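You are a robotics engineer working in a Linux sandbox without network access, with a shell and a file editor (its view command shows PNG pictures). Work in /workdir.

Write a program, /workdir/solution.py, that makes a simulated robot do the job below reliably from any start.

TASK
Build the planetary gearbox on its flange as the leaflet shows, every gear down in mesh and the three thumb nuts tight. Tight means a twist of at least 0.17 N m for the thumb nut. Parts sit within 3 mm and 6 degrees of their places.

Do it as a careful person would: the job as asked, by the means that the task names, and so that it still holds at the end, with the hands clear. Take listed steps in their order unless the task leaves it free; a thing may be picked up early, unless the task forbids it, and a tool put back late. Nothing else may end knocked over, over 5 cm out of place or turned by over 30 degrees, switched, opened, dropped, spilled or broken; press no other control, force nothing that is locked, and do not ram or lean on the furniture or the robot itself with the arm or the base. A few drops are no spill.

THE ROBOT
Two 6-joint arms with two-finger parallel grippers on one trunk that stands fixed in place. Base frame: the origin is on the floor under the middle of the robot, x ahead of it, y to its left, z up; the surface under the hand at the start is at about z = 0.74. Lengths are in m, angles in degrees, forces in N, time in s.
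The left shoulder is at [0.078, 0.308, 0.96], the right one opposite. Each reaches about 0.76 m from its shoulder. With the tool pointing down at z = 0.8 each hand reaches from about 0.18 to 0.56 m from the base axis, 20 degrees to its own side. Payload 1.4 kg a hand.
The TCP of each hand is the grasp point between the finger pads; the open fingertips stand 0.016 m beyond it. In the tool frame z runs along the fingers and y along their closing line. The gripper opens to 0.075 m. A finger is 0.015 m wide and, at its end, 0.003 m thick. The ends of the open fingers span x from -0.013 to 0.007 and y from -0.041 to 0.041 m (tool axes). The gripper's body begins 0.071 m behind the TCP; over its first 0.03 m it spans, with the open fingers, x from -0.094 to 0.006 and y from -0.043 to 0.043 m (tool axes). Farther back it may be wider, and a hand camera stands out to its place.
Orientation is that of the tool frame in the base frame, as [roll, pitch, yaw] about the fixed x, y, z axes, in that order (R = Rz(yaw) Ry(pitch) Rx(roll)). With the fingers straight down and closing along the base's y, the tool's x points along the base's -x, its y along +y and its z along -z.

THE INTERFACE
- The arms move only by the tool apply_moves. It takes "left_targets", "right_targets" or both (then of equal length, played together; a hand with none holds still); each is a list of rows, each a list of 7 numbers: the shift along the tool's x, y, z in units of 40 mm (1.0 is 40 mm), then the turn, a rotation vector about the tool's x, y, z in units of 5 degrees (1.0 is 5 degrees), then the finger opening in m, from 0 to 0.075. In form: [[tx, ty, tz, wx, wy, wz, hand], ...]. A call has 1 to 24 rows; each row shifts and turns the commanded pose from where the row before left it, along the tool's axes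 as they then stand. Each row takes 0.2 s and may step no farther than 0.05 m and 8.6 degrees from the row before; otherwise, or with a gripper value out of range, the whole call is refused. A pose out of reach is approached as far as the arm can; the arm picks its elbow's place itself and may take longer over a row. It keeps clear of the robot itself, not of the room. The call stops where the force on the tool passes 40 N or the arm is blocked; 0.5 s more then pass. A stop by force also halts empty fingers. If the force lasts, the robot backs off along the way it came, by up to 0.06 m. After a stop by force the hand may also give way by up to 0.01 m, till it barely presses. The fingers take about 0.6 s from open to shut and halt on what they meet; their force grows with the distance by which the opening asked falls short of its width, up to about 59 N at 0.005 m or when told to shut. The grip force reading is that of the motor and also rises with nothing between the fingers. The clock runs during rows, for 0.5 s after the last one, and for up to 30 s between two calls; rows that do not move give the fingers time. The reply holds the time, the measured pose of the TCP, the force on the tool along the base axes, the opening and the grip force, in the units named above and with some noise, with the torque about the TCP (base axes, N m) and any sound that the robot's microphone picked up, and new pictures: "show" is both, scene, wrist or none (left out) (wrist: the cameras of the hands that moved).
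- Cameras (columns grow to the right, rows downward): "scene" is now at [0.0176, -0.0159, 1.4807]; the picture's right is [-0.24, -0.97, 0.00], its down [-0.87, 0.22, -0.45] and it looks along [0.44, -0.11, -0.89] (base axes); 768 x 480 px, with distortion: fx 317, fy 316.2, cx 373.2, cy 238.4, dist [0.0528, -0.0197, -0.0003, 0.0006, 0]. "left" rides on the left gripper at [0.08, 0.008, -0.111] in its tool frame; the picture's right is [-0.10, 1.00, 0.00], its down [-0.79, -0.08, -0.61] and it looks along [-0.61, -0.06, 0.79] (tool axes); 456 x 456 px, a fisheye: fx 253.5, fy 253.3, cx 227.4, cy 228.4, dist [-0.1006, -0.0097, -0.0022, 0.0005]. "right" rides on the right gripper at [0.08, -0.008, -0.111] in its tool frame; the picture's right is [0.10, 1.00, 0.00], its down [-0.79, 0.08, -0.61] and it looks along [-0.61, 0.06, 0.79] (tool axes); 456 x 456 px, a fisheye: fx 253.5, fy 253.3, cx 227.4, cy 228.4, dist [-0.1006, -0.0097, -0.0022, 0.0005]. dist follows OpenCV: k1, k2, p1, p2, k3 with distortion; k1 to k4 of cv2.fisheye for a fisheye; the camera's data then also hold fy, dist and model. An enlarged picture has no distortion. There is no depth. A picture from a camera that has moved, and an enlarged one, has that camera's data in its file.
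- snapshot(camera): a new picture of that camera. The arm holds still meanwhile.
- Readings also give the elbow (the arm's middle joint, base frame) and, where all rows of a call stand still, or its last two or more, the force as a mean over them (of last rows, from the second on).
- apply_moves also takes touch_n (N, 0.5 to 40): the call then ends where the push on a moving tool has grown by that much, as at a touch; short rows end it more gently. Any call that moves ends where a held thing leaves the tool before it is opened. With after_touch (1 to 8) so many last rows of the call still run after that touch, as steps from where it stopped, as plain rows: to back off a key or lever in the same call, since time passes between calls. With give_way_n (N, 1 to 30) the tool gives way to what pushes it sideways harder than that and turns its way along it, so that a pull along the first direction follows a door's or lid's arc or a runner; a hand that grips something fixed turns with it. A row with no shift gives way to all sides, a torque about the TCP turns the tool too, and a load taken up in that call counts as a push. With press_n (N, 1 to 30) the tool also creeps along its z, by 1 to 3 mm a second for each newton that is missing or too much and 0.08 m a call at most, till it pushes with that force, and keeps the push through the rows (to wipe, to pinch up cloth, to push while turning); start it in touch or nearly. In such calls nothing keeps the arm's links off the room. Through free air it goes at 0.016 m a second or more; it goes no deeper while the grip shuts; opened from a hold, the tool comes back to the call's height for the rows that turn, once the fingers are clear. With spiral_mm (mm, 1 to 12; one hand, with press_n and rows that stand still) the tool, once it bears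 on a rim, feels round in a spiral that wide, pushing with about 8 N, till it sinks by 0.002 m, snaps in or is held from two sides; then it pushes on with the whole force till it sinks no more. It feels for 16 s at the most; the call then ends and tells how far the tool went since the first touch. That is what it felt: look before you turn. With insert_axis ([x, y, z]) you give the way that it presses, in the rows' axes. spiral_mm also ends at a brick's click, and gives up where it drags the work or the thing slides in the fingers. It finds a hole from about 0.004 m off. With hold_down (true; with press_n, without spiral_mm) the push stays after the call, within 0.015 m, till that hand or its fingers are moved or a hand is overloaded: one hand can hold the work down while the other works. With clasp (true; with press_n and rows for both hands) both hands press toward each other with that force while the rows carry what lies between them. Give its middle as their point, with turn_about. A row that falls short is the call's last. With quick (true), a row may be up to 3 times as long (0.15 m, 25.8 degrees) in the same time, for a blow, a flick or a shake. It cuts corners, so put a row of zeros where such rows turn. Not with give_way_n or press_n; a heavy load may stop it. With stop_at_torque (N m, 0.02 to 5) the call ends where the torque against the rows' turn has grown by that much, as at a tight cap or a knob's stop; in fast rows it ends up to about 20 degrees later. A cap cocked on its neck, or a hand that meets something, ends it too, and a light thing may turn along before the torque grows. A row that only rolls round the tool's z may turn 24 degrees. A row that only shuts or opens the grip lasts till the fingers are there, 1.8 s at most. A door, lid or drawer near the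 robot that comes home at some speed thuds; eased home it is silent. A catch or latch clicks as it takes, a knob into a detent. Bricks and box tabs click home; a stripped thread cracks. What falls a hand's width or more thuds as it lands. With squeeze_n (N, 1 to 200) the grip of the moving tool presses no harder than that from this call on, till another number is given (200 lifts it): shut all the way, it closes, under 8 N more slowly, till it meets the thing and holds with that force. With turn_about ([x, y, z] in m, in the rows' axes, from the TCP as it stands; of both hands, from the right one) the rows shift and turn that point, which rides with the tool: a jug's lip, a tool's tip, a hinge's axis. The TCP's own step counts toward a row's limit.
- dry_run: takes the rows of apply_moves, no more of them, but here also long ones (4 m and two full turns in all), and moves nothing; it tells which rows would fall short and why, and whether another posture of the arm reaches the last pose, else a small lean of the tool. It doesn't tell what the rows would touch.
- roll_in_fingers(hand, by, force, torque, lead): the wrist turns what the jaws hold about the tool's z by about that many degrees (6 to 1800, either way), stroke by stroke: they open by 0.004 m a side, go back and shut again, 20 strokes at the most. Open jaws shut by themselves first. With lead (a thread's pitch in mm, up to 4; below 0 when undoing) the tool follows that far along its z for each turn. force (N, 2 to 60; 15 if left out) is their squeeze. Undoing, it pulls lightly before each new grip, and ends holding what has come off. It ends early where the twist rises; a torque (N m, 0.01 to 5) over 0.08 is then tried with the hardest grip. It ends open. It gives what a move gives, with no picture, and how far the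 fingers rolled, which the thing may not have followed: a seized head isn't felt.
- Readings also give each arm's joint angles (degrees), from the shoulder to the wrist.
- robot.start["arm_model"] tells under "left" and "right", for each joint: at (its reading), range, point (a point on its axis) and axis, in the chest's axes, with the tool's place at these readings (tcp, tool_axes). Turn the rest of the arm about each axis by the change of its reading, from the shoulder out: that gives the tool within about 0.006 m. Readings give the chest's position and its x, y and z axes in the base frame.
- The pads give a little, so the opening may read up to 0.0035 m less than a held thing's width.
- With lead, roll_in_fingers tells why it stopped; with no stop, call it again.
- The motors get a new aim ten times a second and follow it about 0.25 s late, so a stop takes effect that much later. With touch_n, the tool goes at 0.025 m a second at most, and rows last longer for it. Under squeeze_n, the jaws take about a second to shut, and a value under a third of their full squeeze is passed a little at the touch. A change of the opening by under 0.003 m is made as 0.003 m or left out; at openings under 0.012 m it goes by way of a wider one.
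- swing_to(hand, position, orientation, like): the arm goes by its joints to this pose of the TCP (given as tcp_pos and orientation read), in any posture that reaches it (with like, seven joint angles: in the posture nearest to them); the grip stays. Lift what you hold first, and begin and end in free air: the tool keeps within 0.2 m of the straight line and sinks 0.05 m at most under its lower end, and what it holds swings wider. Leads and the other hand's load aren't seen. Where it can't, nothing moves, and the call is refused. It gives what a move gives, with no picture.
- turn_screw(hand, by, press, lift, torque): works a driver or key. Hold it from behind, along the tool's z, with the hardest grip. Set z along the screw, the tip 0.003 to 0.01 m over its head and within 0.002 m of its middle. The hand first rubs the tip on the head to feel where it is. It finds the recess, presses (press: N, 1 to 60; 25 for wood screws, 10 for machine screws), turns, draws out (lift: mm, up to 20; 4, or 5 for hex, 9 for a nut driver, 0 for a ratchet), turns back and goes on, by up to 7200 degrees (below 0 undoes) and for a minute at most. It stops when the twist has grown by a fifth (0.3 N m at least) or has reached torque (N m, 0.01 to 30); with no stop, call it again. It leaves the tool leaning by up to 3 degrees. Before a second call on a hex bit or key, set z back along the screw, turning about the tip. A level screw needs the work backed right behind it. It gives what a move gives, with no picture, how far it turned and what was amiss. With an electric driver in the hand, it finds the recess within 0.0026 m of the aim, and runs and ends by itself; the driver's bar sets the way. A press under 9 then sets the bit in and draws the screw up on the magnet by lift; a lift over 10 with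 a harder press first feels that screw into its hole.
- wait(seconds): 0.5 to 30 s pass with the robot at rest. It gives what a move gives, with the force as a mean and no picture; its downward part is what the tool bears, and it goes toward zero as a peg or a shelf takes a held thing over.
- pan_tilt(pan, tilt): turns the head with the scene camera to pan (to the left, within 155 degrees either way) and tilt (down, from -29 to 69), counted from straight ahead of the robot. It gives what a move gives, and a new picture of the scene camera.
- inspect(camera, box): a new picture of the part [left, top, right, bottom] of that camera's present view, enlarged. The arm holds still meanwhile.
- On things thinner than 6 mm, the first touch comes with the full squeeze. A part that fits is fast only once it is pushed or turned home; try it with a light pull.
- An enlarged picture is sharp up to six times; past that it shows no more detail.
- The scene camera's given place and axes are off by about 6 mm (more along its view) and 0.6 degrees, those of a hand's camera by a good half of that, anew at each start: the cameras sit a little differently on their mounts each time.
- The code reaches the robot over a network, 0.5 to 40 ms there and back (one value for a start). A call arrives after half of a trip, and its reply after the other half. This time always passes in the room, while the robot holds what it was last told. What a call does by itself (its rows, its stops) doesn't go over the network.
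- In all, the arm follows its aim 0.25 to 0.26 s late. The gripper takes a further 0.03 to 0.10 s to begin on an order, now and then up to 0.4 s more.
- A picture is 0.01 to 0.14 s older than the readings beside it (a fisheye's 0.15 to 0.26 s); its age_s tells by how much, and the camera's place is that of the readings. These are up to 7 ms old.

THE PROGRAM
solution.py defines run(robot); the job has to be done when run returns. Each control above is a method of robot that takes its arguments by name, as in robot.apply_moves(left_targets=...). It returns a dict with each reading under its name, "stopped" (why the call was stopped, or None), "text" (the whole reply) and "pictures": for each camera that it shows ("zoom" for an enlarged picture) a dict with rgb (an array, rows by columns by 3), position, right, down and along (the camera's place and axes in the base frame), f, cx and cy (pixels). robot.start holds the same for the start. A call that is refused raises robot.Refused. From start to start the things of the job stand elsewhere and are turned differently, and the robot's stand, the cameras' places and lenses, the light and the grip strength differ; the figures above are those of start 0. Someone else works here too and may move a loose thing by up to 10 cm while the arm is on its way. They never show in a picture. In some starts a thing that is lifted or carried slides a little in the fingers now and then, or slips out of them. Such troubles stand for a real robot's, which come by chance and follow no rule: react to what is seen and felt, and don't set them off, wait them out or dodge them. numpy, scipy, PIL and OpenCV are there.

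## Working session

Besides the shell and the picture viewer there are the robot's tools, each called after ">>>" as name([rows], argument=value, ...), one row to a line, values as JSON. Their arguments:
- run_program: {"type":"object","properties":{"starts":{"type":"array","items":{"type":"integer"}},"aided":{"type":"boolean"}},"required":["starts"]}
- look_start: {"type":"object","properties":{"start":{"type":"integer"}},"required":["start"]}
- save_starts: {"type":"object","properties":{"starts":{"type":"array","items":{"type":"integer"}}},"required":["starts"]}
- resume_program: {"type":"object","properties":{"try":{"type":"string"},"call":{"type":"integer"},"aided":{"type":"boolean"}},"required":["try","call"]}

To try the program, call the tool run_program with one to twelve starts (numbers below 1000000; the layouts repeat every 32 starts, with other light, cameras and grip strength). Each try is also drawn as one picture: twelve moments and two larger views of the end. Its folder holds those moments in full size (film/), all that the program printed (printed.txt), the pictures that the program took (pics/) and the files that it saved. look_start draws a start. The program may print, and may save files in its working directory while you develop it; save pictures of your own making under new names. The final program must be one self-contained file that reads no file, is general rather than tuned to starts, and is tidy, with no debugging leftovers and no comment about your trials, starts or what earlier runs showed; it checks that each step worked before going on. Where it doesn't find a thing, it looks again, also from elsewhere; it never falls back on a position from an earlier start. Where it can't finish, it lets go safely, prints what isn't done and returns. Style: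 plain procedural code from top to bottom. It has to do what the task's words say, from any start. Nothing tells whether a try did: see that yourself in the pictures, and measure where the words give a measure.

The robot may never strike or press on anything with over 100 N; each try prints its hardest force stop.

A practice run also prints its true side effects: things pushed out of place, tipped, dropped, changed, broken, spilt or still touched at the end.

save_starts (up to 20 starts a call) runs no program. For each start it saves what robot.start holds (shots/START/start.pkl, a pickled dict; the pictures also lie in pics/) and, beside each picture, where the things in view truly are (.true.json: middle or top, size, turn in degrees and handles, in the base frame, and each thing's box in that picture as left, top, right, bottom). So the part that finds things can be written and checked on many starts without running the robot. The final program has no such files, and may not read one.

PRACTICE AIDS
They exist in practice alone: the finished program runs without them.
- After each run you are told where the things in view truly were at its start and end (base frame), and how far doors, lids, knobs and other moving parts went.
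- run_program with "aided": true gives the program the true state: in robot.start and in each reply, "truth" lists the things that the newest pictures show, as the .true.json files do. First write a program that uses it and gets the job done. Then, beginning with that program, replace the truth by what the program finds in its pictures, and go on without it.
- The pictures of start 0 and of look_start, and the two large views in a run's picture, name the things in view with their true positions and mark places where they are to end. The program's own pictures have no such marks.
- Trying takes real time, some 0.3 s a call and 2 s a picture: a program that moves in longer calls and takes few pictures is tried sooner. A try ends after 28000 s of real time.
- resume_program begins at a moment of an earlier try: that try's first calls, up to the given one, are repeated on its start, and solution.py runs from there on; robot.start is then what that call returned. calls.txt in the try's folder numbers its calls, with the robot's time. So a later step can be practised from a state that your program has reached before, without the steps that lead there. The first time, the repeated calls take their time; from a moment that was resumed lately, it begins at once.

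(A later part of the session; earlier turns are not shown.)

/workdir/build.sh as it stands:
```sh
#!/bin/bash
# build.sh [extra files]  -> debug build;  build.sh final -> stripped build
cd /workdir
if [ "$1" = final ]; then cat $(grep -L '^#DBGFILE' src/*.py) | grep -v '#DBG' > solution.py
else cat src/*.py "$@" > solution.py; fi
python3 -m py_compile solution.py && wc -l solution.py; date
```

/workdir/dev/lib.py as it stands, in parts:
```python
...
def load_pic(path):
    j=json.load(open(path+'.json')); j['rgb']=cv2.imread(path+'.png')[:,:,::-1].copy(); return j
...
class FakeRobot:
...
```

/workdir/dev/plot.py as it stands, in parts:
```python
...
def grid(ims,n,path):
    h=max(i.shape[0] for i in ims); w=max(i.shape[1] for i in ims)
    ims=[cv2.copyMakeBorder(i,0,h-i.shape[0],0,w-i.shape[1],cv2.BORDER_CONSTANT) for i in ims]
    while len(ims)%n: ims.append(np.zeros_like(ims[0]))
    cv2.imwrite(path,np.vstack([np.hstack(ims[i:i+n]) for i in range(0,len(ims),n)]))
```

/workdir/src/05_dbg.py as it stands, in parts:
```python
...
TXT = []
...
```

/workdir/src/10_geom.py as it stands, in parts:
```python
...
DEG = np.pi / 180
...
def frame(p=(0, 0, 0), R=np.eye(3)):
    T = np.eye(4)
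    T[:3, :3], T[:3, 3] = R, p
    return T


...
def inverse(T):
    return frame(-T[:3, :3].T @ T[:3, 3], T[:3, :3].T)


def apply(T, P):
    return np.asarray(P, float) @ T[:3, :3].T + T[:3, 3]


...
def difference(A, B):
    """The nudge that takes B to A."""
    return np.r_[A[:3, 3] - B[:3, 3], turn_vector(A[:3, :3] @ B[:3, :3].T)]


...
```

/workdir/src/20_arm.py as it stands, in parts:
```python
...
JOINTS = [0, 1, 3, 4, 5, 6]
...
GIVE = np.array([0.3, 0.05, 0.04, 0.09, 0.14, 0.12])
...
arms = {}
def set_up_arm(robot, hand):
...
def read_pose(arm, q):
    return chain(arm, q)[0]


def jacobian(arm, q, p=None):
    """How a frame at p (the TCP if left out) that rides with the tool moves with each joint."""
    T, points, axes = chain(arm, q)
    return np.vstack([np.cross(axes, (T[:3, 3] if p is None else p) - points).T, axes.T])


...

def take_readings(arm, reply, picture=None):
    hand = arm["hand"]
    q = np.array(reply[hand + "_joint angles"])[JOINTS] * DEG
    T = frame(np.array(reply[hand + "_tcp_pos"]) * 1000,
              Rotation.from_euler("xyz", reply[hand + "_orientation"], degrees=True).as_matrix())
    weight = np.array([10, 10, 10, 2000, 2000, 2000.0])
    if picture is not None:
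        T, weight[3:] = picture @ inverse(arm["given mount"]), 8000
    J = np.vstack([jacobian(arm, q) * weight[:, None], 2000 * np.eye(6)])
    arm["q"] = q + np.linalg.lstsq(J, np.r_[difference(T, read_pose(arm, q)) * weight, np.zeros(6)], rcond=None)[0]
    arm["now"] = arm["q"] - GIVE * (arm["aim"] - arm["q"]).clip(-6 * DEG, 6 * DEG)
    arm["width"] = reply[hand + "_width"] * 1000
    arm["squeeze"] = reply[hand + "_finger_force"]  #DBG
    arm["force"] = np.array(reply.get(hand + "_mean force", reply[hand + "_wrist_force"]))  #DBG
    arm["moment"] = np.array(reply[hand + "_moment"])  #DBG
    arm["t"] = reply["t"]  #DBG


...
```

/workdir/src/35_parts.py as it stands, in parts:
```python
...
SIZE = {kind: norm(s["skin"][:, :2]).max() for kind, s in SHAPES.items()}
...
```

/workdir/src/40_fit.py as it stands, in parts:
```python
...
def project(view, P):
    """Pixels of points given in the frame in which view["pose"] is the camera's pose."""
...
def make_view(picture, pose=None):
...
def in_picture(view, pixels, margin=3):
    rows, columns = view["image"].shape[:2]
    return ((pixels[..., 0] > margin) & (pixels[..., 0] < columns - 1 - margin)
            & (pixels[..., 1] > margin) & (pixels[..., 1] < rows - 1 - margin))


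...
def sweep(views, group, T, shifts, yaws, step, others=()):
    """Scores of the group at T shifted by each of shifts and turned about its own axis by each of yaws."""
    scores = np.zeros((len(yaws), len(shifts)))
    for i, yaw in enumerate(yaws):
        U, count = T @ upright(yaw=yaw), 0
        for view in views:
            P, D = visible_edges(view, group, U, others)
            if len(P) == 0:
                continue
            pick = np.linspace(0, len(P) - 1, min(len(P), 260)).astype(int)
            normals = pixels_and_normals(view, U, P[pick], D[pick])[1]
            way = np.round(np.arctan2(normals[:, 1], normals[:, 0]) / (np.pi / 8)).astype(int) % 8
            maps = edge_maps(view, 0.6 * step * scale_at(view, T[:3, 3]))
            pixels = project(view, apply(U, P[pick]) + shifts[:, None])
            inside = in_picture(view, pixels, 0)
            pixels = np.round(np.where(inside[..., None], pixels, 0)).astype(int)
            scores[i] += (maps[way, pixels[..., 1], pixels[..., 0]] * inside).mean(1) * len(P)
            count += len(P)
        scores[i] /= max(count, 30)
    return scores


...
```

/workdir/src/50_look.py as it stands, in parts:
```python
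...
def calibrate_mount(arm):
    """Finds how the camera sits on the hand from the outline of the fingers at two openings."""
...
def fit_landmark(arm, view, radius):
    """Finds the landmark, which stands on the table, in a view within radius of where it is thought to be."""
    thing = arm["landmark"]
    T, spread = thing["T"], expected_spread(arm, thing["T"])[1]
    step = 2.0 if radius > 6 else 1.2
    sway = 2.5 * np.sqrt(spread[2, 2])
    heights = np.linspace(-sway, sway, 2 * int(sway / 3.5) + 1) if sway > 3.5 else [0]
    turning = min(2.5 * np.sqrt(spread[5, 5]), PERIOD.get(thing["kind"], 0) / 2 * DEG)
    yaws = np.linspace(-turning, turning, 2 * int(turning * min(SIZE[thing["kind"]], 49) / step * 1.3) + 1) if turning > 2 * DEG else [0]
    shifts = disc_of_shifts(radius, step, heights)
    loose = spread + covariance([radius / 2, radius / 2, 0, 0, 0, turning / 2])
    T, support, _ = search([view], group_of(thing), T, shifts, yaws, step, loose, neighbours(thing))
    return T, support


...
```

>>> run_program(starts=[0,33,2,37,8,41], aided=true)

```text
start 0: the program ran to its end; ended at 21 s after 19 calls; force stops 0; side effects: none; picture: runs/009_start0/film.png
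truly, at the start (base frame, m): gearbox flange middle [0.568, 0.018, 0.791], turned 42.0 degrees; bronze bush middle [0.371, 0.133, 0.749], turned 156.0 degrees; blue output carrier middle [0.392, 0.291, 0.763], turned 165.0 degrees; orange sun carrier middle [0.419, -0.301, 0.76], turned -49.0 degrees; ring gear middle [0.518, 0.217, 0.753], turned 28.0 degrees; planet gear middle [0.633, 0.167, 0.749], turned -30.0 degrees; planet gear middle [0.373, 0.395, 0.749], turned -77.0 degrees; planet gear middle [0.6, 0.414, 0.749], turned -66.0 degrees; ring gear middle [0.585, -0.223, 0.753], turned -112.0 degrees; planet gear middle [0.561, -0.12, 0.749], turned -46.0 degrees; planet gear middle [0.309, 0.054, 0.749], turned -70.0 degrees; planet gear middle [0.358, -0.211, 0.749], turned 151.0 degrees; red sun gear middle [0.533, -0.344, 0.764], turned 177.0 degrees; gearbox cover middle [0.401, -0.042, 0.753], turned -98.0 degrees; thumb nut middle [0.406, -0.138, 0.746], turned -30.0 degrees; thumb nut middle [0.355, -0.392, 0.746], turned -120.0 degrees
truly, at the end (base frame, m): gearbox flange middle [0.568, 0.018, 0.791], turned 42.0 degrees; bronze bush middle [0.371, 0.133, 0.749], turned 156.0 degrees; blue output carrier middle [0.392, 0.291, 0.763], turned 165.0 degrees; orange sun carrier middle [0.419, -0.301, 0.76], turned -49.0 degrees; ring gear middle [0.518, 0.217, 0.753], turned 28.0 degrees; planet gear middle [0.633, 0.167, 0.749], turned -30.0 degrees; planet gear middle [0.373, 0.395, 0.749], turned -77.0 degrees; planet gear middle [0.6, 0.414, 0.749], turned -66.0 degrees; ring gear middle [0.585, -0.223, 0.753], turned -112.0 degrees; planet gear middle [0.561, -0.12, 0.749], turned -46.0 degrees; planet gear middle [0.309, 0.054, 0.749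], turned -70.0 degrees; planet gear middle [0.358, -0.211, 0.749], turned 151.0 degrees; red sun gear middle [0.533, -0.344, 0.764], turned 177.0 degrees; gearbox cover middle [0.401, -0.042, 0.753], turned -98.0 degrees; thumb nut middle [0.406, -0.138, 0.746], turned -30.0 degrees; thumb nut middle [0.355, -0.392, 0.746], turned -120.0 degrees
Traceback (most recent call last):
  File "solution.py", line 989, in run
    swing(a,tool_pose(out_from(a,330,0,930),0)); calibrate_mount(a); CUR['tag']='cal'
                                                 ~~~~~~~~~~~~~~~^^^
  File "solution.py", line 889, in calibrate_mount
    views.append(dict(look(arm, apply(tool_now(arm), [-8, 0, -6]), opening / 2 + 24), pose=arm["given mount"], blockers=[]))
                      ~~~~^^^^^^^^^^^^^^^^^^^^^^^^^^^^^^^^^^^^^^^^^^^^^^^^^^^^^^^^^^
  File "solution.py", line 868, in look
    take_readings(arm, reply, view["given"])
    ~~~~~~~~~~~~~^^^^^^^^^^^^^^^^^^^^^^^^^^^
  File "solution.py", line 213, in take_readings
    q = np.array(reply[hand + "_joint angles"])[JOINTS] * DEG
                 ~~~~~^^^^^^^^^^^^^^^^^^^^^^^^
KeyError: 'left_joint angles'

start 33: the program ran to its end; ended at 23 s after 19 calls; force stops 0; side effects: none; picture: runs/009_start33/film.png
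truly, at the start (base frame, m): gearbox flange middle [0.609, 0.05, 0.791], turned -90.0 degrees; bronze bush middle [0.452, 0.333, 0.749], turned 10.0 degrees; blue output carrier middle [0.656, 0.17, 0.763], turned 6.0 degrees; orange sun carrier middle [0.54, -0.307, 0.76], turned -87.0 degrees; ring gear middle [0.44, 0.439, 0.753], turned 94.0 degrees; planet gear middle [0.621, 0.266, 0.749], turned 3.0 degrees; planet gear middle [0.567, 0.386, 0.749], turned -123.0 degrees; planet gear middle [0.525, 0.257, 0.749], turned -117.0 degrees; ring gear middle [0.642, -0.114, 0.753], turned -25.0 degrees; planet gear middle [0.654, -0.221, 0.749], turned 17.0 degrees; planet gear middle [0.533, -0.149, 0.749], turned 143.0 degrees; planet gear middle [0.451, -0.259, 0.749], turned -47.0 degrees; red sun gear middle [0.48, -0.095, 0.764], turned -118.0 degrees; gearbox cover middle [0.415, 0.122, 0.753], turned -28.0 degrees; thumb nut middle [0.506, -0.389, 0.746], turned -47.0 degrees; thumb nut middle [0.552, -0.24, 0.746], turned 7.0 degrees
truly, at the end (base frame, m): gearbox flange middle [0.609, 0.05, 0.791], turned -90.0 degrees; bronze bush middle [0.452, 0.333, 0.749], turned 10.0 degrees; blue output carrier middle [0.656, 0.17, 0.763], turned 6.0 degrees; orange sun carrier middle [0.54, -0.307, 0.76], turned -87.0 degrees; ring gear middle [0.44, 0.439, 0.753], turned 94.0 degrees; planet gear middle [0.621, 0.266, 0.749], turned 3.0 degrees; planet gear middle [0.567, 0.386, 0.749], turned -123.0 degrees; planet gear middle [0.525, 0.257, 0.749], turned -117.0 degrees; ring gear middle [0.642, -0.114, 0.753], turned -25.0 degrees; planet gear middle [0.654, -0.221, 0.749], turned 17.0 degrees; planet gear middle [0.533, -0.149, 0.749], turned 143.0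 degrees; planet gear middle [0.451, -0.259, 0.749], turned -47.0 degrees; red sun gear middle [0.48, -0.095, 0.764], turned -118.0 degrees; gearbox cover middle [0.415, 0.122, 0.753], turned -28.0 degrees; thumb nut middle [0.506, -0.389, 0.746], turned -47.0 degrees; thumb nut middle [0.552, -0.24, 0.746], turned 7.0 degrees
Traceback (most recent call last):
  File "solution.py", line 989, in run
    swing(a,tool_pose(out_from(a,330,0,930),0)); calibrate_mount(a); CUR['tag']='cal'
                                                 ~~~~~~~~~~~~~~~^^^
  File "solution.py", line 889, in calibrate_mount
    views.append(dict(look(arm, apply(tool_now(arm), [-8, 0, -6]), opening / 2 + 24), pose=arm["given mount"], blockers=[]))
                      ~~~~^^^^^^^^^^^^^^^^^^^^^^^^^^^^^^^^^^^^^^^^^^^^^^^^^^^^^^^^^^
  File "solution.py", line 868, in look
    take_readings(arm, reply, view["given"])
    ~~~~~~~~~~~~~^^^^^^^^^^^^^^^^^^^^^^^^^^^
  File "solution.py", line 213, in take_readings
    q = np.array(reply[hand + "_joint angles"])[JOINTS] * DEG
                 ~~~~~^^^^^^^^^^^^^^^^^^^^^^^^
KeyError: 'left_joint angles'

start 2: the program ran to its end; ended at 22 s after 19 calls; force stops 0; side effects: none; picture: runs/009_start2/film.png
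truly, at the start (base frame, m): gearbox flange middle [0.507, 0.029, 0.791], turned -85.0 degrees; bronze bush middle [0.401, 0.35, 0.749], turned 41.0 degrees; blue output carrier middle [0.33, 0.176, 0.761], turned 154.0 degrees; orange sun carrier middle [0.435, -0.159, 0.76], turned -179.0 degrees; ring gear middle [0.528, 0.18, 0.753], turned -152.0 degrees; planet gear middle [0.544, 0.413, 0.749], turned 21.0 degrees; planet gear middle [0.528, 0.296, 0.749], turned -2.0 degrees; planet gear middle [0.435, 0.45, 0.749], turned -122.0 degrees; ring gear middle [0.545, -0.134, 0.753], turned 18.0 degrees; planet gear middle [0.648, -0.202, 0.749], turned -134.0 degrees; planet gear middle [0.297, -0.165, 0.749], turned 50.0 degrees; planet gear middle [0.35, -0.03, 0.749], turned -60.0 degrees; red sun gear middle [0.42, -0.085, 0.764], turned 160.0 degrees; gearbox cover middle [0.316, 0.07, 0.753], turned -82.0 degrees; thumb nut middle [0.464, -0.35, 0.746], turned 91.0 degrees; thumb nut middle [0.485, -0.3, 0.746], turned 100.0 degrees
truly, at the end (base frame, m): gearbox flange middle [0.507, 0.029, 0.791], turned -85.0 degrees; bronze bush middle [0.401, 0.35, 0.749], turned 41.0 degrees; blue output carrier middle [0.33, 0.176, 0.761], turned 154.0 degrees; orange sun carrier middle [0.435, -0.159, 0.76], turned -179.0 degrees; ring gear middle [0.528, 0.18, 0.753], turned -152.0 degrees; planet gear middle [0.544, 0.413, 0.749], turned 21.0 degrees; planet gear middle [0.528, 0.296, 0.749], turned -2.0 degrees; planet gear middle [0.435, 0.45, 0.749], turned -122.0 degrees; ring gear middle [0.545, -0.134, 0.753], turned 18.0 degrees; planet gear middle [0.648, -0.202, 0.749], turned -134.0 degrees; planet gear middle [0.297, -0.165, 0.749], turned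 50.0 degrees; planet gear middle [0.35, -0.03, 0.749], turned -60.0 degrees; red sun gear middle [0.42, -0.085, 0.764], turned 160.0 degrees; gearbox cover middle [0.316, 0.07, 0.753], turned -82.0 degrees; thumb nut middle [0.464, -0.35, 0.746], turned 91.0 degrees; thumb nut middle [0.485, -0.3, 0.746], turned 100.0 degrees
Traceback (most recent call last):
  File "solution.py", line 989, in run
    swing(a,tool_pose(out_from(a,330,0,930),0)); calibrate_mount(a); CUR['tag']='cal'
                                                 ~~~~~~~~~~~~~~~^^^
  File "solution.py", line 889, in calibrate_mount
    views.append(dict(look(arm, apply(tool_now(arm), [-8, 0, -6]), opening / 2 + 24), pose=arm["given mount"], blockers=[]))
                      ~~~~^^^^^^^^^^^^^^^^^^^^^^^^^^^^^^^^^^^^^^^^^^^^^^^^^^^^^^^^^^
  File "solution.py", line 868, in look
    take_readings(arm, reply, view["given"])
    ~~~~~~~~~~~~~^^^^^^^^^^^^^^^^^^^^^^^^^^^
  File "solution.py", line 213, in take_readings
    q = np.array(reply[hand + "_joint angles"])[JOINTS] * DEG
                 ~~~~~^^^^^^^^^^^^^^^^^^^^^^^^
KeyError: 'left_joint angles'

start 37: the program ran to its end; ended at 23 s after 19 calls; force stops 0; side effects: none; picture: runs/009_start37/film.png
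truly, at the start (base frame, m): gearbox flange middle [0.494, 0.093, 0.791], turned -35.0 degrees; bronze bush middle [0.292, 0.435, 0.749], turned 148.0 degrees; blue output carrier middle [0.381, 0.357, 0.761], turned 149.0 degrees; orange sun carrier middle [0.396, -0.317, 0.76], turned -72.0 degrees; ring gear middle [0.497, 0.25, 0.753], turned -91.0 degrees; planet gear middle [0.576, 0.349, 0.749], turned 95.0 degrees; planet gear middle [0.299, 0.194, 0.749], turned -163.0 degrees; planet gear middle [0.349, 0.207, 0.749], turned -18.0 degrees; ring gear middle [0.468, -0.082, 0.753], turned -33.0 degrees; planet gear middle [0.578, -0.087, 0.749], turned 170.0 degrees; planet gear middle [0.28, -0.085, 0.749], turned 23.0 degrees; planet gear middle [0.393, -0.187, 0.749], turned -161.0 degrees; red sun gear middle [0.3, -0.147, 0.764], turned 145.0 degrees; gearbox cover middle [0.322, 0.072, 0.753], turned -67.0 degrees; thumb nut middle [0.604, -0.188, 0.746], turned 4.0 degrees; thumb nut middle [0.396, -0.236, 0.746], turned -22.0 degrees
truly, at the end (base frame, m): gearbox flange middle [0.494, 0.093, 0.791], turned -35.0 degrees; bronze bush middle [0.292, 0.435, 0.749], turned 148.0 degrees; blue output carrier middle [0.381, 0.357, 0.761], turned 149.0 degrees; orange sun carrier middle [0.396, -0.317, 0.76], turned -72.0 degrees; ring gear middle [0.497, 0.25, 0.753], turned -91.0 degrees; planet gear middle [0.576, 0.349, 0.749], turned 95.0 degrees; planet gear middle [0.299, 0.194, 0.749], turned -163.0 degrees; planet gear middle [0.349, 0.207, 0.749], turned -18.0 degrees; ring gear middle [0.468, -0.082, 0.753], turned -33.0 degrees; planet gear middle [0.578, -0.087, 0.749], turned 170.0 degrees; planet gear middle [0.28, -0.085, 0.749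], turned 23.0 degrees; planet gear middle [0.393, -0.187, 0.749], turned -161.0 degrees; red sun gear middle [0.3, -0.147, 0.764], turned 145.0 degrees; gearbox cover middle [0.322, 0.072, 0.753], turned -67.0 degrees; thumb nut middle [0.604, -0.188, 0.746], turned 4.0 degrees; thumb nut middle [0.396, -0.236, 0.746], turned -22.0 degrees
Traceback (most recent call last):
  File "solution.py", line 989, in run
    swing(a,tool_pose(out_from(a,330,0,930),0)); calibrate_mount(a); CUR['tag']='cal'
                                                 ~~~~~~~~~~~~~~~^^^
  File "solution.py", line 889, in calibrate_mount
    views.append(dict(look(arm, apply(tool_now(arm), [-8, 0, -6]), opening / 2 + 24), pose=arm["given mount"], blockers=[]))
                      ~~~~^^^^^^^^^^^^^^^^^^^^^^^^^^^^^^^^^^^^^^^^^^^^^^^^^^^^^^^^^^
  File "solution.py", line 868, in look
    take_readings(arm, reply, view["given"])
    ~~~~~~~~~~~~~^^^^^^^^^^^^^^^^^^^^^^^^^^^
  File "solution.py", line 213, in take_readings
    q = np.array(reply[hand + "_joint angles"])[JOINTS] * DEG
                 ~~~~~^^^^^^^^^^^^^^^^^^^^^^^^
KeyError: 'left_joint angles'

start 8: the program ran to its end; ended at 23 s after 19 calls; force stops 0; side effects: none; picture: runs/009_start8/film.png
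truly, at the start (base frame, m): gearbox flange middle [0.526, 0.085, 0.791], turned 112.0 degrees; bronze bush middle [0.426, 0.455, 0.749], turned 78.0 degrees; blue output carrier middle [0.5, 0.38, 0.763], turned -7.0 degrees; orange sun carrier middle [0.303, -0.078, 0.76], turned -93.0 degrees; ring gear middle [0.551, 0.241, 0.753], turned -105.0 degrees; planet gear middle [0.442, 0.296, 0.749], turned -151.0 degrees; planet gear middle [0.403, 0.165, 0.749], turned 6.0 degrees; planet gear middle [0.623, 0.405, 0.749], turned 87.0 degrees; ring gear middle [0.516, -0.069, 0.753], turned 102.0 degrees; planet gear middle [0.312, -0.002, 0.749], turned 26.0 degrees; planet gear middle [0.404, -0.005, 0.749], turned -149.0 degrees; planet gear middle [0.463, -0.247, 0.749], turned -57.0 degrees; red sun gear middle [0.465, -0.187, 0.764], turned 171.0 degrees; gearbox cover middle [0.3, 0.131, 0.753], turned -34.0 degrees; thumb nut middle [0.574, -0.318, 0.746], turned 115.0 degrees; thumb nut middle [0.355, -0.153, 0.746], turned 161.0 degrees
truly, at the end (base frame, m): gearbox flange middle [0.526, 0.085, 0.791], turned 112.0 degrees; bronze bush middle [0.426, 0.455, 0.749], turned 78.0 degrees; blue output carrier middle [0.5, 0.38, 0.763], turned -7.0 degrees; orange sun carrier middle [0.303, -0.078, 0.76], turned -93.0 degrees; ring gear middle [0.551, 0.241, 0.753], turned -105.0 degrees; planet gear middle [0.442, 0.296, 0.749], turned -151.0 degrees; planet gear middle [0.403, 0.165, 0.749], turned 6.0 degrees; planet gear middle [0.623, 0.405, 0.749], turned 87.0 degrees; ring gear middle [0.516, -0.069, 0.753], turned 102.0 degrees; planet gear middle [0.312, -0.002, 0.749], turned 26.0 degrees; planet gear middle [0.404, -0.005, 0.749], turned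 -149.0 degrees; planet gear middle [0.463, -0.247, 0.749], turned -57.0 degrees; red sun gear middle [0.465, -0.187, 0.764], turned 171.0 degrees; gearbox cover middle [0.3, 0.131, 0.753], turned -34.0 degrees; thumb nut middle [0.574, -0.318, 0.746], turned 115.0 degrees; thumb nut middle [0.355, -0.153, 0.746], turned 161.0 degrees
Traceback (most recent call last):
  File "solution.py", line 989, in run
    swing(a,tool_pose(out_from(a,330,0,930),0)); calibrate_mount(a); CUR['tag']='cal'
                                                 ~~~~~~~~~~~~~~~^^^
  File "solution.py", line 889, in calibrate_mount
    views.append(dict(look(arm, apply(tool_now(arm), [-8, 0, -6]), opening / 2 + 24), pose=arm["given mount"], blockers=[]))
                      ~~~~^^^^^^^^^^^^^^^^^^^^^^^^^^^^^^^^^^^^^^^^^^^^^^^^^^^^^^^^^^
  File "solution.py", line 868, in look
    take_readings(arm, reply, view["given"])
    ~~~~~~~~~~~~~^^^^^^^^^^^^^^^^^^^^^^^^^^^
  File "solution.py", line 213, in take_readings
    q = np.array(reply[hand + "_joint angles"])[JOINTS] * DEG
                 ~~~~~^^^^^^^^^^^^^^^^^^^^^^^^
KeyError: 'left_joint angles'

start 41: the program ran to its end; ended at 22 s after 19 calls; force stops 0; side effects: none; picture: runs/009_start41/film.png
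truly, at the start (base frame, m): gearbox flange middle [0.612, -0.006, 0.791], turned -74.0 degrees; bronze bush middle [0.4, 0.27, 0.749], turned -41.0 degrees; blue output carrier middle [0.448, 0.197, 0.761], turned 100.0 degrees; orange sun carrier middle [0.523, -0.475, 0.76], turned 174.0 degrees; ring gear middle [0.653, 0.153, 0.753], turned -62.0 degrees; planet gear middle [0.418, 0.11, 0.749], turned -171.0 degrees; planet gear middle [0.715, 0.327, 0.749], turned -125.0 degrees; planet gear middle [0.5, 0.229, 0.749], turned 46.0 degrees; ring gear middle [0.591, -0.168, 0.753], turned -179.0 degrees; planet gear middle [0.655, -0.297, 0.749], turned -46.0 degrees; planet gear middle [0.432, -0.249, 0.749], turned 90.0 degrees; planet gear middle [0.502, -0.089, 0.749], turned -4.0 degrees; red sun gear middle [0.55, -0.349, 0.764], turned 26.0 degrees; gearbox cover middle [0.393, -0.066, 0.753], turned -35.0 degrees; thumb nut middle [0.538, -0.399, 0.746], turned 179.0 degrees; thumb nut middle [0.473, -0.183, 0.746], turned -71.0 degrees
truly, at the end (base frame, m): gearbox flange middle [0.612, -0.006, 0.791], turned -74.0 degrees; bronze bush middle [0.4, 0.27, 0.749], turned -41.0 degrees; blue output carrier middle [0.448, 0.197, 0.761], turned 100.0 degrees; orange sun carrier middle [0.523, -0.475, 0.76], turned 174.0 degrees; ring gear middle [0.653, 0.153, 0.753], turned -62.0 degrees; planet gear middle [0.418, 0.11, 0.749], turned -171.0 degrees; planet gear middle [0.715, 0.327, 0.749], turned -125.0 degrees; planet gear middle [0.5, 0.229, 0.749], turned 46.0 degrees; ring gear middle [0.591, -0.168, 0.753], turned -179.0 degrees; planet gear middle [0.655, -0.297, 0.749], turned -46.0 degrees; planet gear middle [0.432, -0.249, 0.749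], turned 90.0 degrees; planet gear middle [0.502, -0.089, 0.749], turned -4.0 degrees; red sun gear middle [0.55, -0.349, 0.764], turned 26.0 degrees; gearbox cover middle [0.393, -0.066, 0.753], turned -35.0 degrees; thumb nut middle [0.538, -0.399, 0.746], turned 179.0 degrees; thumb nut middle [0.473, -0.183, 0.746], turned -71.0 degrees
Traceback (most recent call last):
  File "solution.py", line 989, in run
    swing(a,tool_pose(out_from(a,330,0,930),0)); calibrate_mount(a); CUR['tag']='cal'
                                                 ~~~~~~~~~~~~~~~^^^
  File "solution.py", line 889, in calibrate_mount
    views.append(dict(look(arm, apply(tool_now(arm), [-8, 0, -6]), opening / 2 + 24), pose=arm["given mount"], blockers=[]))
                      ~~~~^^^^^^^^^^^^^^^^^^^^^^^^^^^^^^^^^^^^^^^^^^^^^^^^^^^^^^^^^^
  File "solution.py", line 868, in look
    take_readings(arm, reply, view["given"])
    ~~~~~~~~~~~~~^^^^^^^^^^^^^^^^^^^^^^^^^^^
  File "solution.py", line 213, in take_readings
    q = np.array(reply[hand + "_joint angles"])[JOINTS] * DEG
                 ~~~~~^^^^^^^^^^^^^^^^^^^^^^^^
KeyError: 'left_joint angles'
```

```bash
cd /workdir && python3 - <<'E'
s=open('/workdir/src/20_arm.py').read()
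a=s.index("def take_readings"); b=s.index('    arm["width"] = reply')
s=s[:a]+'''def sharpen_joints(arm, q, T, trust):
    """The joint readings are rounded coarsely; a reading of the tool's pose T tells more."""
    weight = np.array([10, 10, 10, trust, trust, trust])
    J = np.vstack([jacobian(arm, q) * weight[:, None], 2000 * np.eye(6)])
    arm["q"] = q + np.linalg.lstsq(J, np.r_[difference(T, read_pose(arm, q)) * weight, np.zeros(6)], rcond=None)[0]
    arm["now"] = arm["q"] - GIVE * (arm["aim"] - arm["q"]).clip(-6 * DEG, 6 * DEG)


def take_readings(arm, reply):
    hand = arm["hand"]
    R = Rotation.from_euler("xyz", reply[hand + "_orientation"], degrees=True).as_matrix()
    sharpen_joints(arm, np.array(reply[hand + "_joint angles"])[JOINTS] * DEG, frame(np.array(reply[hand + "_tcp_pos"]) * 1000, R), 2000)
'''+s[b:]
open('/workdir/src/20_arm.py','w').write(s)
s=open('/workdir/src/50_look.py').read()
s=s.replace('take_readings(arm, reply, view["given"])','sharpen_joints(arm, arm["q"], view["given"] @ inverse(arm["given mount"]), 8000)')
open('/workdir/src/50_look.py','w').write(s)
E
./build.sh dev/e6.py
```

```text
1011 solution.py
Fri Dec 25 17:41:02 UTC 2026
```

>>> run_program(starts=[7], aided=true)

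```text
start 7: the program did not end by itself; ended at 29 s after 24 calls; force stops 0; side effects: none; picture: runs/010_start7/film.png
truly, at the start (base frame, m): gearbox flange middle [0.57, -0.131, 0.791], turned -19.0 degrees; bronze bush middle [0.535, 0.257, 0.749], turned -174.0 degrees; blue output carrier middle [0.617, 0.08, 0.763], turned -159.0 degrees; orange sun carrier middle [0.341, 0.01, 0.76], turned 4.0 degrees; ring gear middle [0.508, 0.043, 0.753], turned 174.0 degrees; planet gear middle [0.482, 0.198, 0.749], turned 89.0 degrees; planet gear middle [0.343, 0.302, 0.749], turned 126.0 degrees; planet gear middle [0.516, 0.145, 0.749], turned -34.0 degrees; ring gear middle [0.482, -0.307, 0.753], turned 86.0 degrees; planet gear middle [0.373, -0.35, 0.749], turned -152.0 degrees; planet gear middle [0.5, -0.533, 0.749], turned 111.0 degrees; planet gear middle [0.478, -0.401, 0.749], turned 16.0 degrees; red sun gear middle [0.585, -0.376, 0.764], turned 100.0 degrees; gearbox cover middle [0.406, -0.12, 0.753], turned -139.0 degrees; thumb nut middle [0.466, -0.465, 0.746], turned 7.0 degrees; thumb nut middle [0.377, -0.26, 0.746], turned -132.0 degrees
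truly, at the end (base frame, m): gearbox flange middle [0.57, -0.131, 0.791], turned -19.0 degrees; blue output carrier middle [0.617, 0.08, 0.763], turned -159.0 degrees; orange sun carrier middle [0.341, 0.01, 0.76], turned 4.0 degrees; ring gear middle [0.508, 0.043, 0.753], turned 174.0 degrees; planet gear middle [0.482, 0.198, 0.749], turned 89.0 degrees; planet gear middle [0.343, 0.302, 0.749], turned 126.0 degrees; planet gear middle [0.516, 0.145, 0.749], turned -34.0 degrees; ring gear middle [0.482, -0.307, 0.753], turned 86.0 degrees; planet gear middle [0.373, -0.35, 0.749], turned -152.0 degrees; planet gear middle [0.5, -0.533, 0.749], turned 111.0 degrees; planet gear middle [0.478, -0.401, 0.749], turned 16.0 degrees; red sun gear middle [0.585, -0.376, 0.764], turned 100.0 degrees; gearbox cover middle [0.406, -0.12, 0.753], turned -139.0 degrees; thumb nut middle [0.466, -0.465, 0.746], turned 7.0 degrees; thumb nut middle [0.377, -0.26, 0.746], turned -132.0 degrees; thumb nut middle [0.613, -0.309, 0.746], turned -2.0 degrees
```

```bash
cd /workdir && cat $(ls -d runs/* | tail -1)/log.txt | cut -c1-200
```

```text
cat: runs/010_start7/log.txt: No such file or directory
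```

```bash
cd /workdir && ls runs/010_start7; tail -5 runs/010_start7/calls.txt; cat runs/010_start7/printed.txt | tail; free -m; ps aux --sort=-rss | head -5
```

```text
calls.txt
film
film.png
pics
printed.txt
solution.py
20 23.8 s apply_moves
21 23.9 s inspect
22 27.8 s apply_moves
23 28.7 s apply_moves
24 28.8 s inspect
               total        used        free      shared  buff/cache   available
Mem:            3984         232        3853          13          45        3752
Swap:              0           0           0
USER       PID %CPU %MEM    VSZ   RSS TTY      STAT START   TIME COMMAND
root         1  0.3  0.3  65884 13612 ?        S<Ll 16:39   0:12 /process_api --firecracker-init --addr 0.0.0.0:2024 --max-ws-buffer-size 32768 --block-local-connections --log-vsock-port 5002 --control-vsock-port 5001 --listen-vsock-port 2024 --tcp-readiness-only --auth-required
agent     2306  0.0  0.1   7112  4224 ?        R    17:42   0:00 ps aux --sort=-rss
agent      443  0.0  0.0   5972  3492 ?        Ss   16:39   0:00 bash /dev/fd/3
```

```bash
cd /workdir && cat > /tmp/b.py <<'E'
exec(open('/workdir/dev/lib.py').read())
import resource,time
st=pickle.load(open('shots/7/start.pkl','rb')); set_up_arm(FakeRobot(st),'left'); a=arms['left']
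fs=sorted(glob.glob('runs/010_start7/pics/*.png'))[-2:]; print(fs); it=iter(zip(fs,(60,25)))
def relax(*x): pass
def look(arm,p,h):
    f,w=next(it); arm['width']=w; return make_view(load_pic(f[:-4]))
t=time.time(); print(calibrate_mount(a),TXT,time.time()-t, resource.getrusage(0).ru_maxrss/1e3,'MB')
E
python3 /tmp/b.py
python3 - <<'E'
s=open('/workdir/src/40_fit.py').read()
a=s.index("            pixels = project(view, apply(U, P[pick]) + shifts[:, None])"); b=s.index("            count += len(P)")
s=s[:a]+'''            for first in range(0, len(shifts), 200):
                pixels = project(view, apply(U, P[pick]) + shifts[first:first + 200, None])
                inside = in_picture(view, pixels, 0)
                pixels = (pixels * inside[..., None] + 0.5).astype(int)
                scores[i, first:first + 200] += (maps[way, pixels[..., 1], pixels[..., 0]] * inside).mean(1) * len(P)
'''+s[b:]
open('/workdir/src/40_fit.py','w').write(s)
E
python3 /tmp/b.py
```

```text
['runs/010_start7/pics/024_zoom.png', 'runs/010_start7/pics/028_zoom.png']
False ['   0.0 p0   mount left [ 1.34  7.2   0.6   0.05 -0.01 -0.02] 0.20 0.22'] 0.5501585006713867 301.688 MB
['runs/010_start7/pics/024_zoom.png', 'runs/010_start7/pics/028_zoom.png']
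False ['   0.0 p0   mount left [ 1.34  7.2   0.6   0.05 -0.01 -0.02] 0.20 0.22'] 0.34342336654663086 134.648 MB
```

```bash
cd /workdir && cat runs/010_start7/calls.txt | tr '\n' ';'; ls runs/010_start7/pics; python3 - <<'E'
exec(open('/workdir/dev/lib.py').read())
fs=sorted(glob.glob('runs/010_start7/pics/*.png'))[-2:]
grid([cv2.imread(f) for f in fs]+[cv2.resize(cv2.imread(sorted(glob.glob('runs/010_start7/film/*'))[-1]),(730,456))],3,'/tmp/p.png')
E
```

```text
1 2.0 s apply_moves;2 2.9 s apply_moves;3 6.1 s apply_moves;4 7.0 s apply_moves;5 9.2 s apply_moves;6 10.1 s apply_moves;7 13.3 s apply_moves;8 14.2 s apply_moves;9 15.5 s pan_tilt;10 15.5 s inspect;11 15.6 s inspect;12 15.6 s inspect;13 15.7 s inspect;14 15.7 s inspect;15 15.8 s inspect;16 19.4 s apply_moves;17 20.3 s apply_moves;18 22.0 s apply_moves;19 22.1 s inspect;20 23.8 s apply_moves;21 23.9 s inspect;22 27.8 s apply_moves;23 28.7 s apply_moves;24 28.8 s inspect;000_left.json
000_left.png
000_right.json
000_right.png
000_scene.json
000_scene.png
011_scene.json
011_scene.png
012_zoom.json
012_zoom.png
013_zoom.json
013_zoom.png
014_zoom.json
014_zoom.png
015_zoom.json
015_zoom.png
016_zoom.json
016_zoom.png
017_zoom.json
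017_zoom.png
022_zoom.json
022_zoom.png
024_zoom.json
024_zoom.png
028_zoom.json
028_zoom.png
```

View /tmp/p.png

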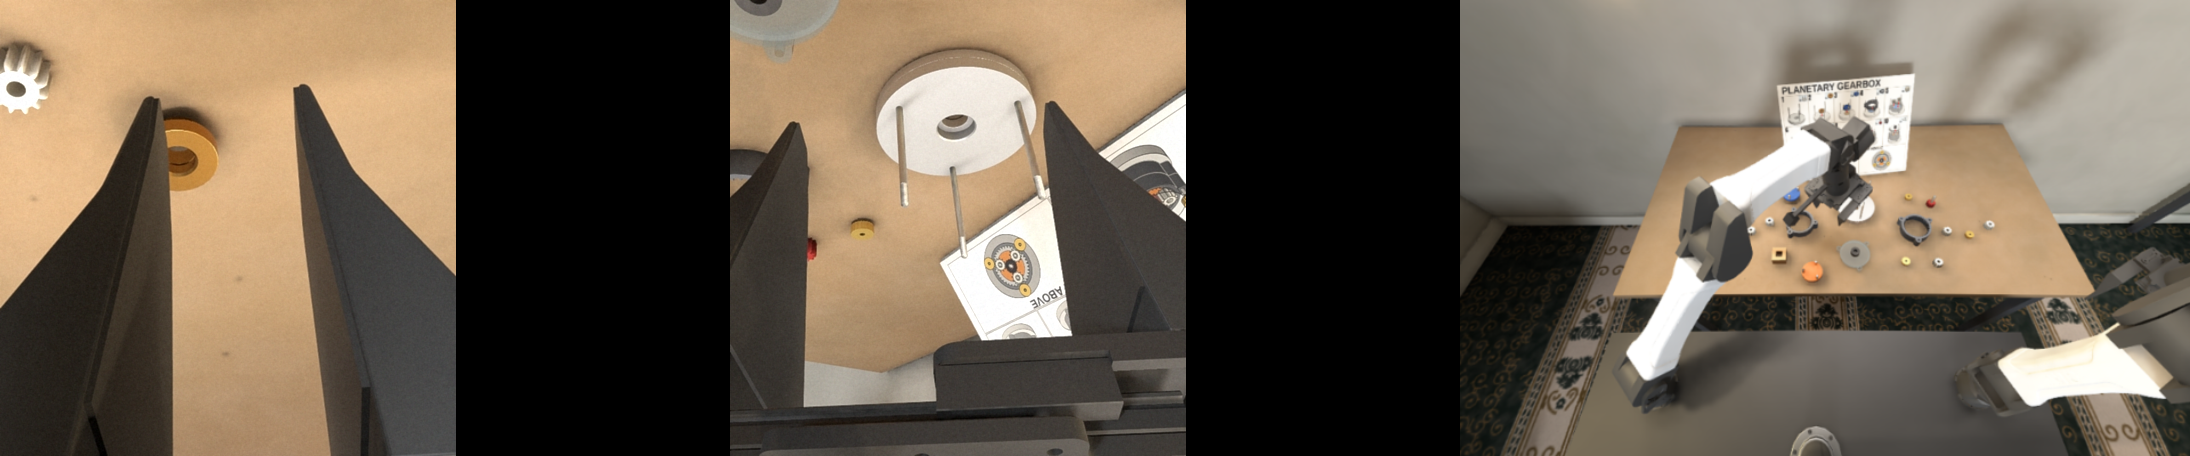

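```bash
cd /workdir && python3 - <<'E'
s=open('/workdir/src/50_look.py').read()
s=s.replace("step = 2.0 if radius > 6 else 1.2","step = np.clip(radius / 6, 1.2, max(2.0, SIZE[thing[\"kind\"]] / 13))")
s=s.replace("heights = np.linspace(-sway, sway, 2 * int(sway / 3.5) + 1) if sway > 3.5 else [0]","heights = np.arange(-int(sway / (3 * step)), int(sway / (3 * step)) + 1) * 3 * step")
s=s.replace("turning * min(SIZE[thing[\"kind\"]], 49) / step * 1.3) + 1) if turning > 2 * DEG else [0]","turning * SIZE[thing[\"kind\"]] / step) + 1) if turning * SIZE[thing[\"kind\"]] > step else [0]")
open('/workdir/src/50_look.py','w').write(s)
E
./build.sh dev/e6.py
```

```text
1012 solution.py
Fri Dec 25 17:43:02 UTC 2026
```

>>> run_program(starts=[7], aided=true)

```text
start 7: the program ran to its end; ended at 424 s after 294 calls; force stops 0; side effects: none; picture: runs/011_start7/film.png
truly, at the start (base frame, m): gearbox flange middle [0.57, -0.131, 0.791], turned -19.0 degrees; bronze bush middle [0.535, 0.257, 0.749], turned -174.0 degrees; blue output carrier middle [0.617, 0.08, 0.763], turned -159.0 degrees; orange sun carrier middle [0.341, 0.01, 0.76], turned 4.0 degrees; ring gear middle [0.508, 0.043, 0.753], turned 174.0 degrees; planet gear middle [0.482, 0.198, 0.749], turned 89.0 degrees; planet gear middle [0.343, 0.302, 0.749], turned 126.0 degrees; planet gear middle [0.516, 0.145, 0.749], turned -34.0 degrees; ring gear middle [0.482, -0.307, 0.753], turned 86.0 degrees; planet gear middle [0.373, -0.35, 0.749], turned -152.0 degrees; planet gear middle [0.5, -0.533, 0.749], turned 111.0 degrees; planet gear middle [0.478, -0.401, 0.749], turned 16.0 degrees; red sun gear middle [0.585, -0.376, 0.764], turned 100.0 degrees; gearbox cover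 middle [0.406, -0.12, 0.753], turned -139.0 degrees; thumb nut middle [0.466, -0.465, 0.746], turned 7.0 degrees; thumb nut middle [0.377, -0.26, 0.746], turned -132.0 degrees
truly, at the end (base frame, m): gearbox flange middle [0.57, -0.131, 0.791], turned -19.0 degrees; bronze bush middle [0.535, 0.257, 0.749], turned -174.0 degrees; blue output carrier middle [0.617, 0.08, 0.763], turned -159.0 degrees; orange sun carrier middle [0.341, 0.01, 0.76], turned 4.0 degrees; ring gear middle [0.508, 0.043, 0.753], turned 174.0 degrees; planet gear middle [0.482, 0.198, 0.749], turned 89.0 degrees; planet gear middle [0.343, 0.302, 0.749], turned 126.0 degrees; planet gear middle [0.516, 0.145, 0.749], turned -34.0 degrees; ring gear middle [0.482, -0.307, 0.753], turned 86.0 degrees; planet gear middle [0.373, -0.35, 0.749], turned -152.0 degrees; planet gear middle [0.5, -0.533, 0.749], turned 111.0 degrees; planet gear middle [0.478, -0.401, 0.749], turned 16.0 degrees; red sun gear middle [0.585, -0.376, 0.764], turned 100.0 degrees; gearbox cover middle [0.406, -0.12, 0.753], turned -139.0 degrees; thumb nut middle [0.466, -0.465, 0.746], turned 7.0 degrees; thumb nut middle [0.377, -0.26, 0.746], turned -132.0 degrees
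```

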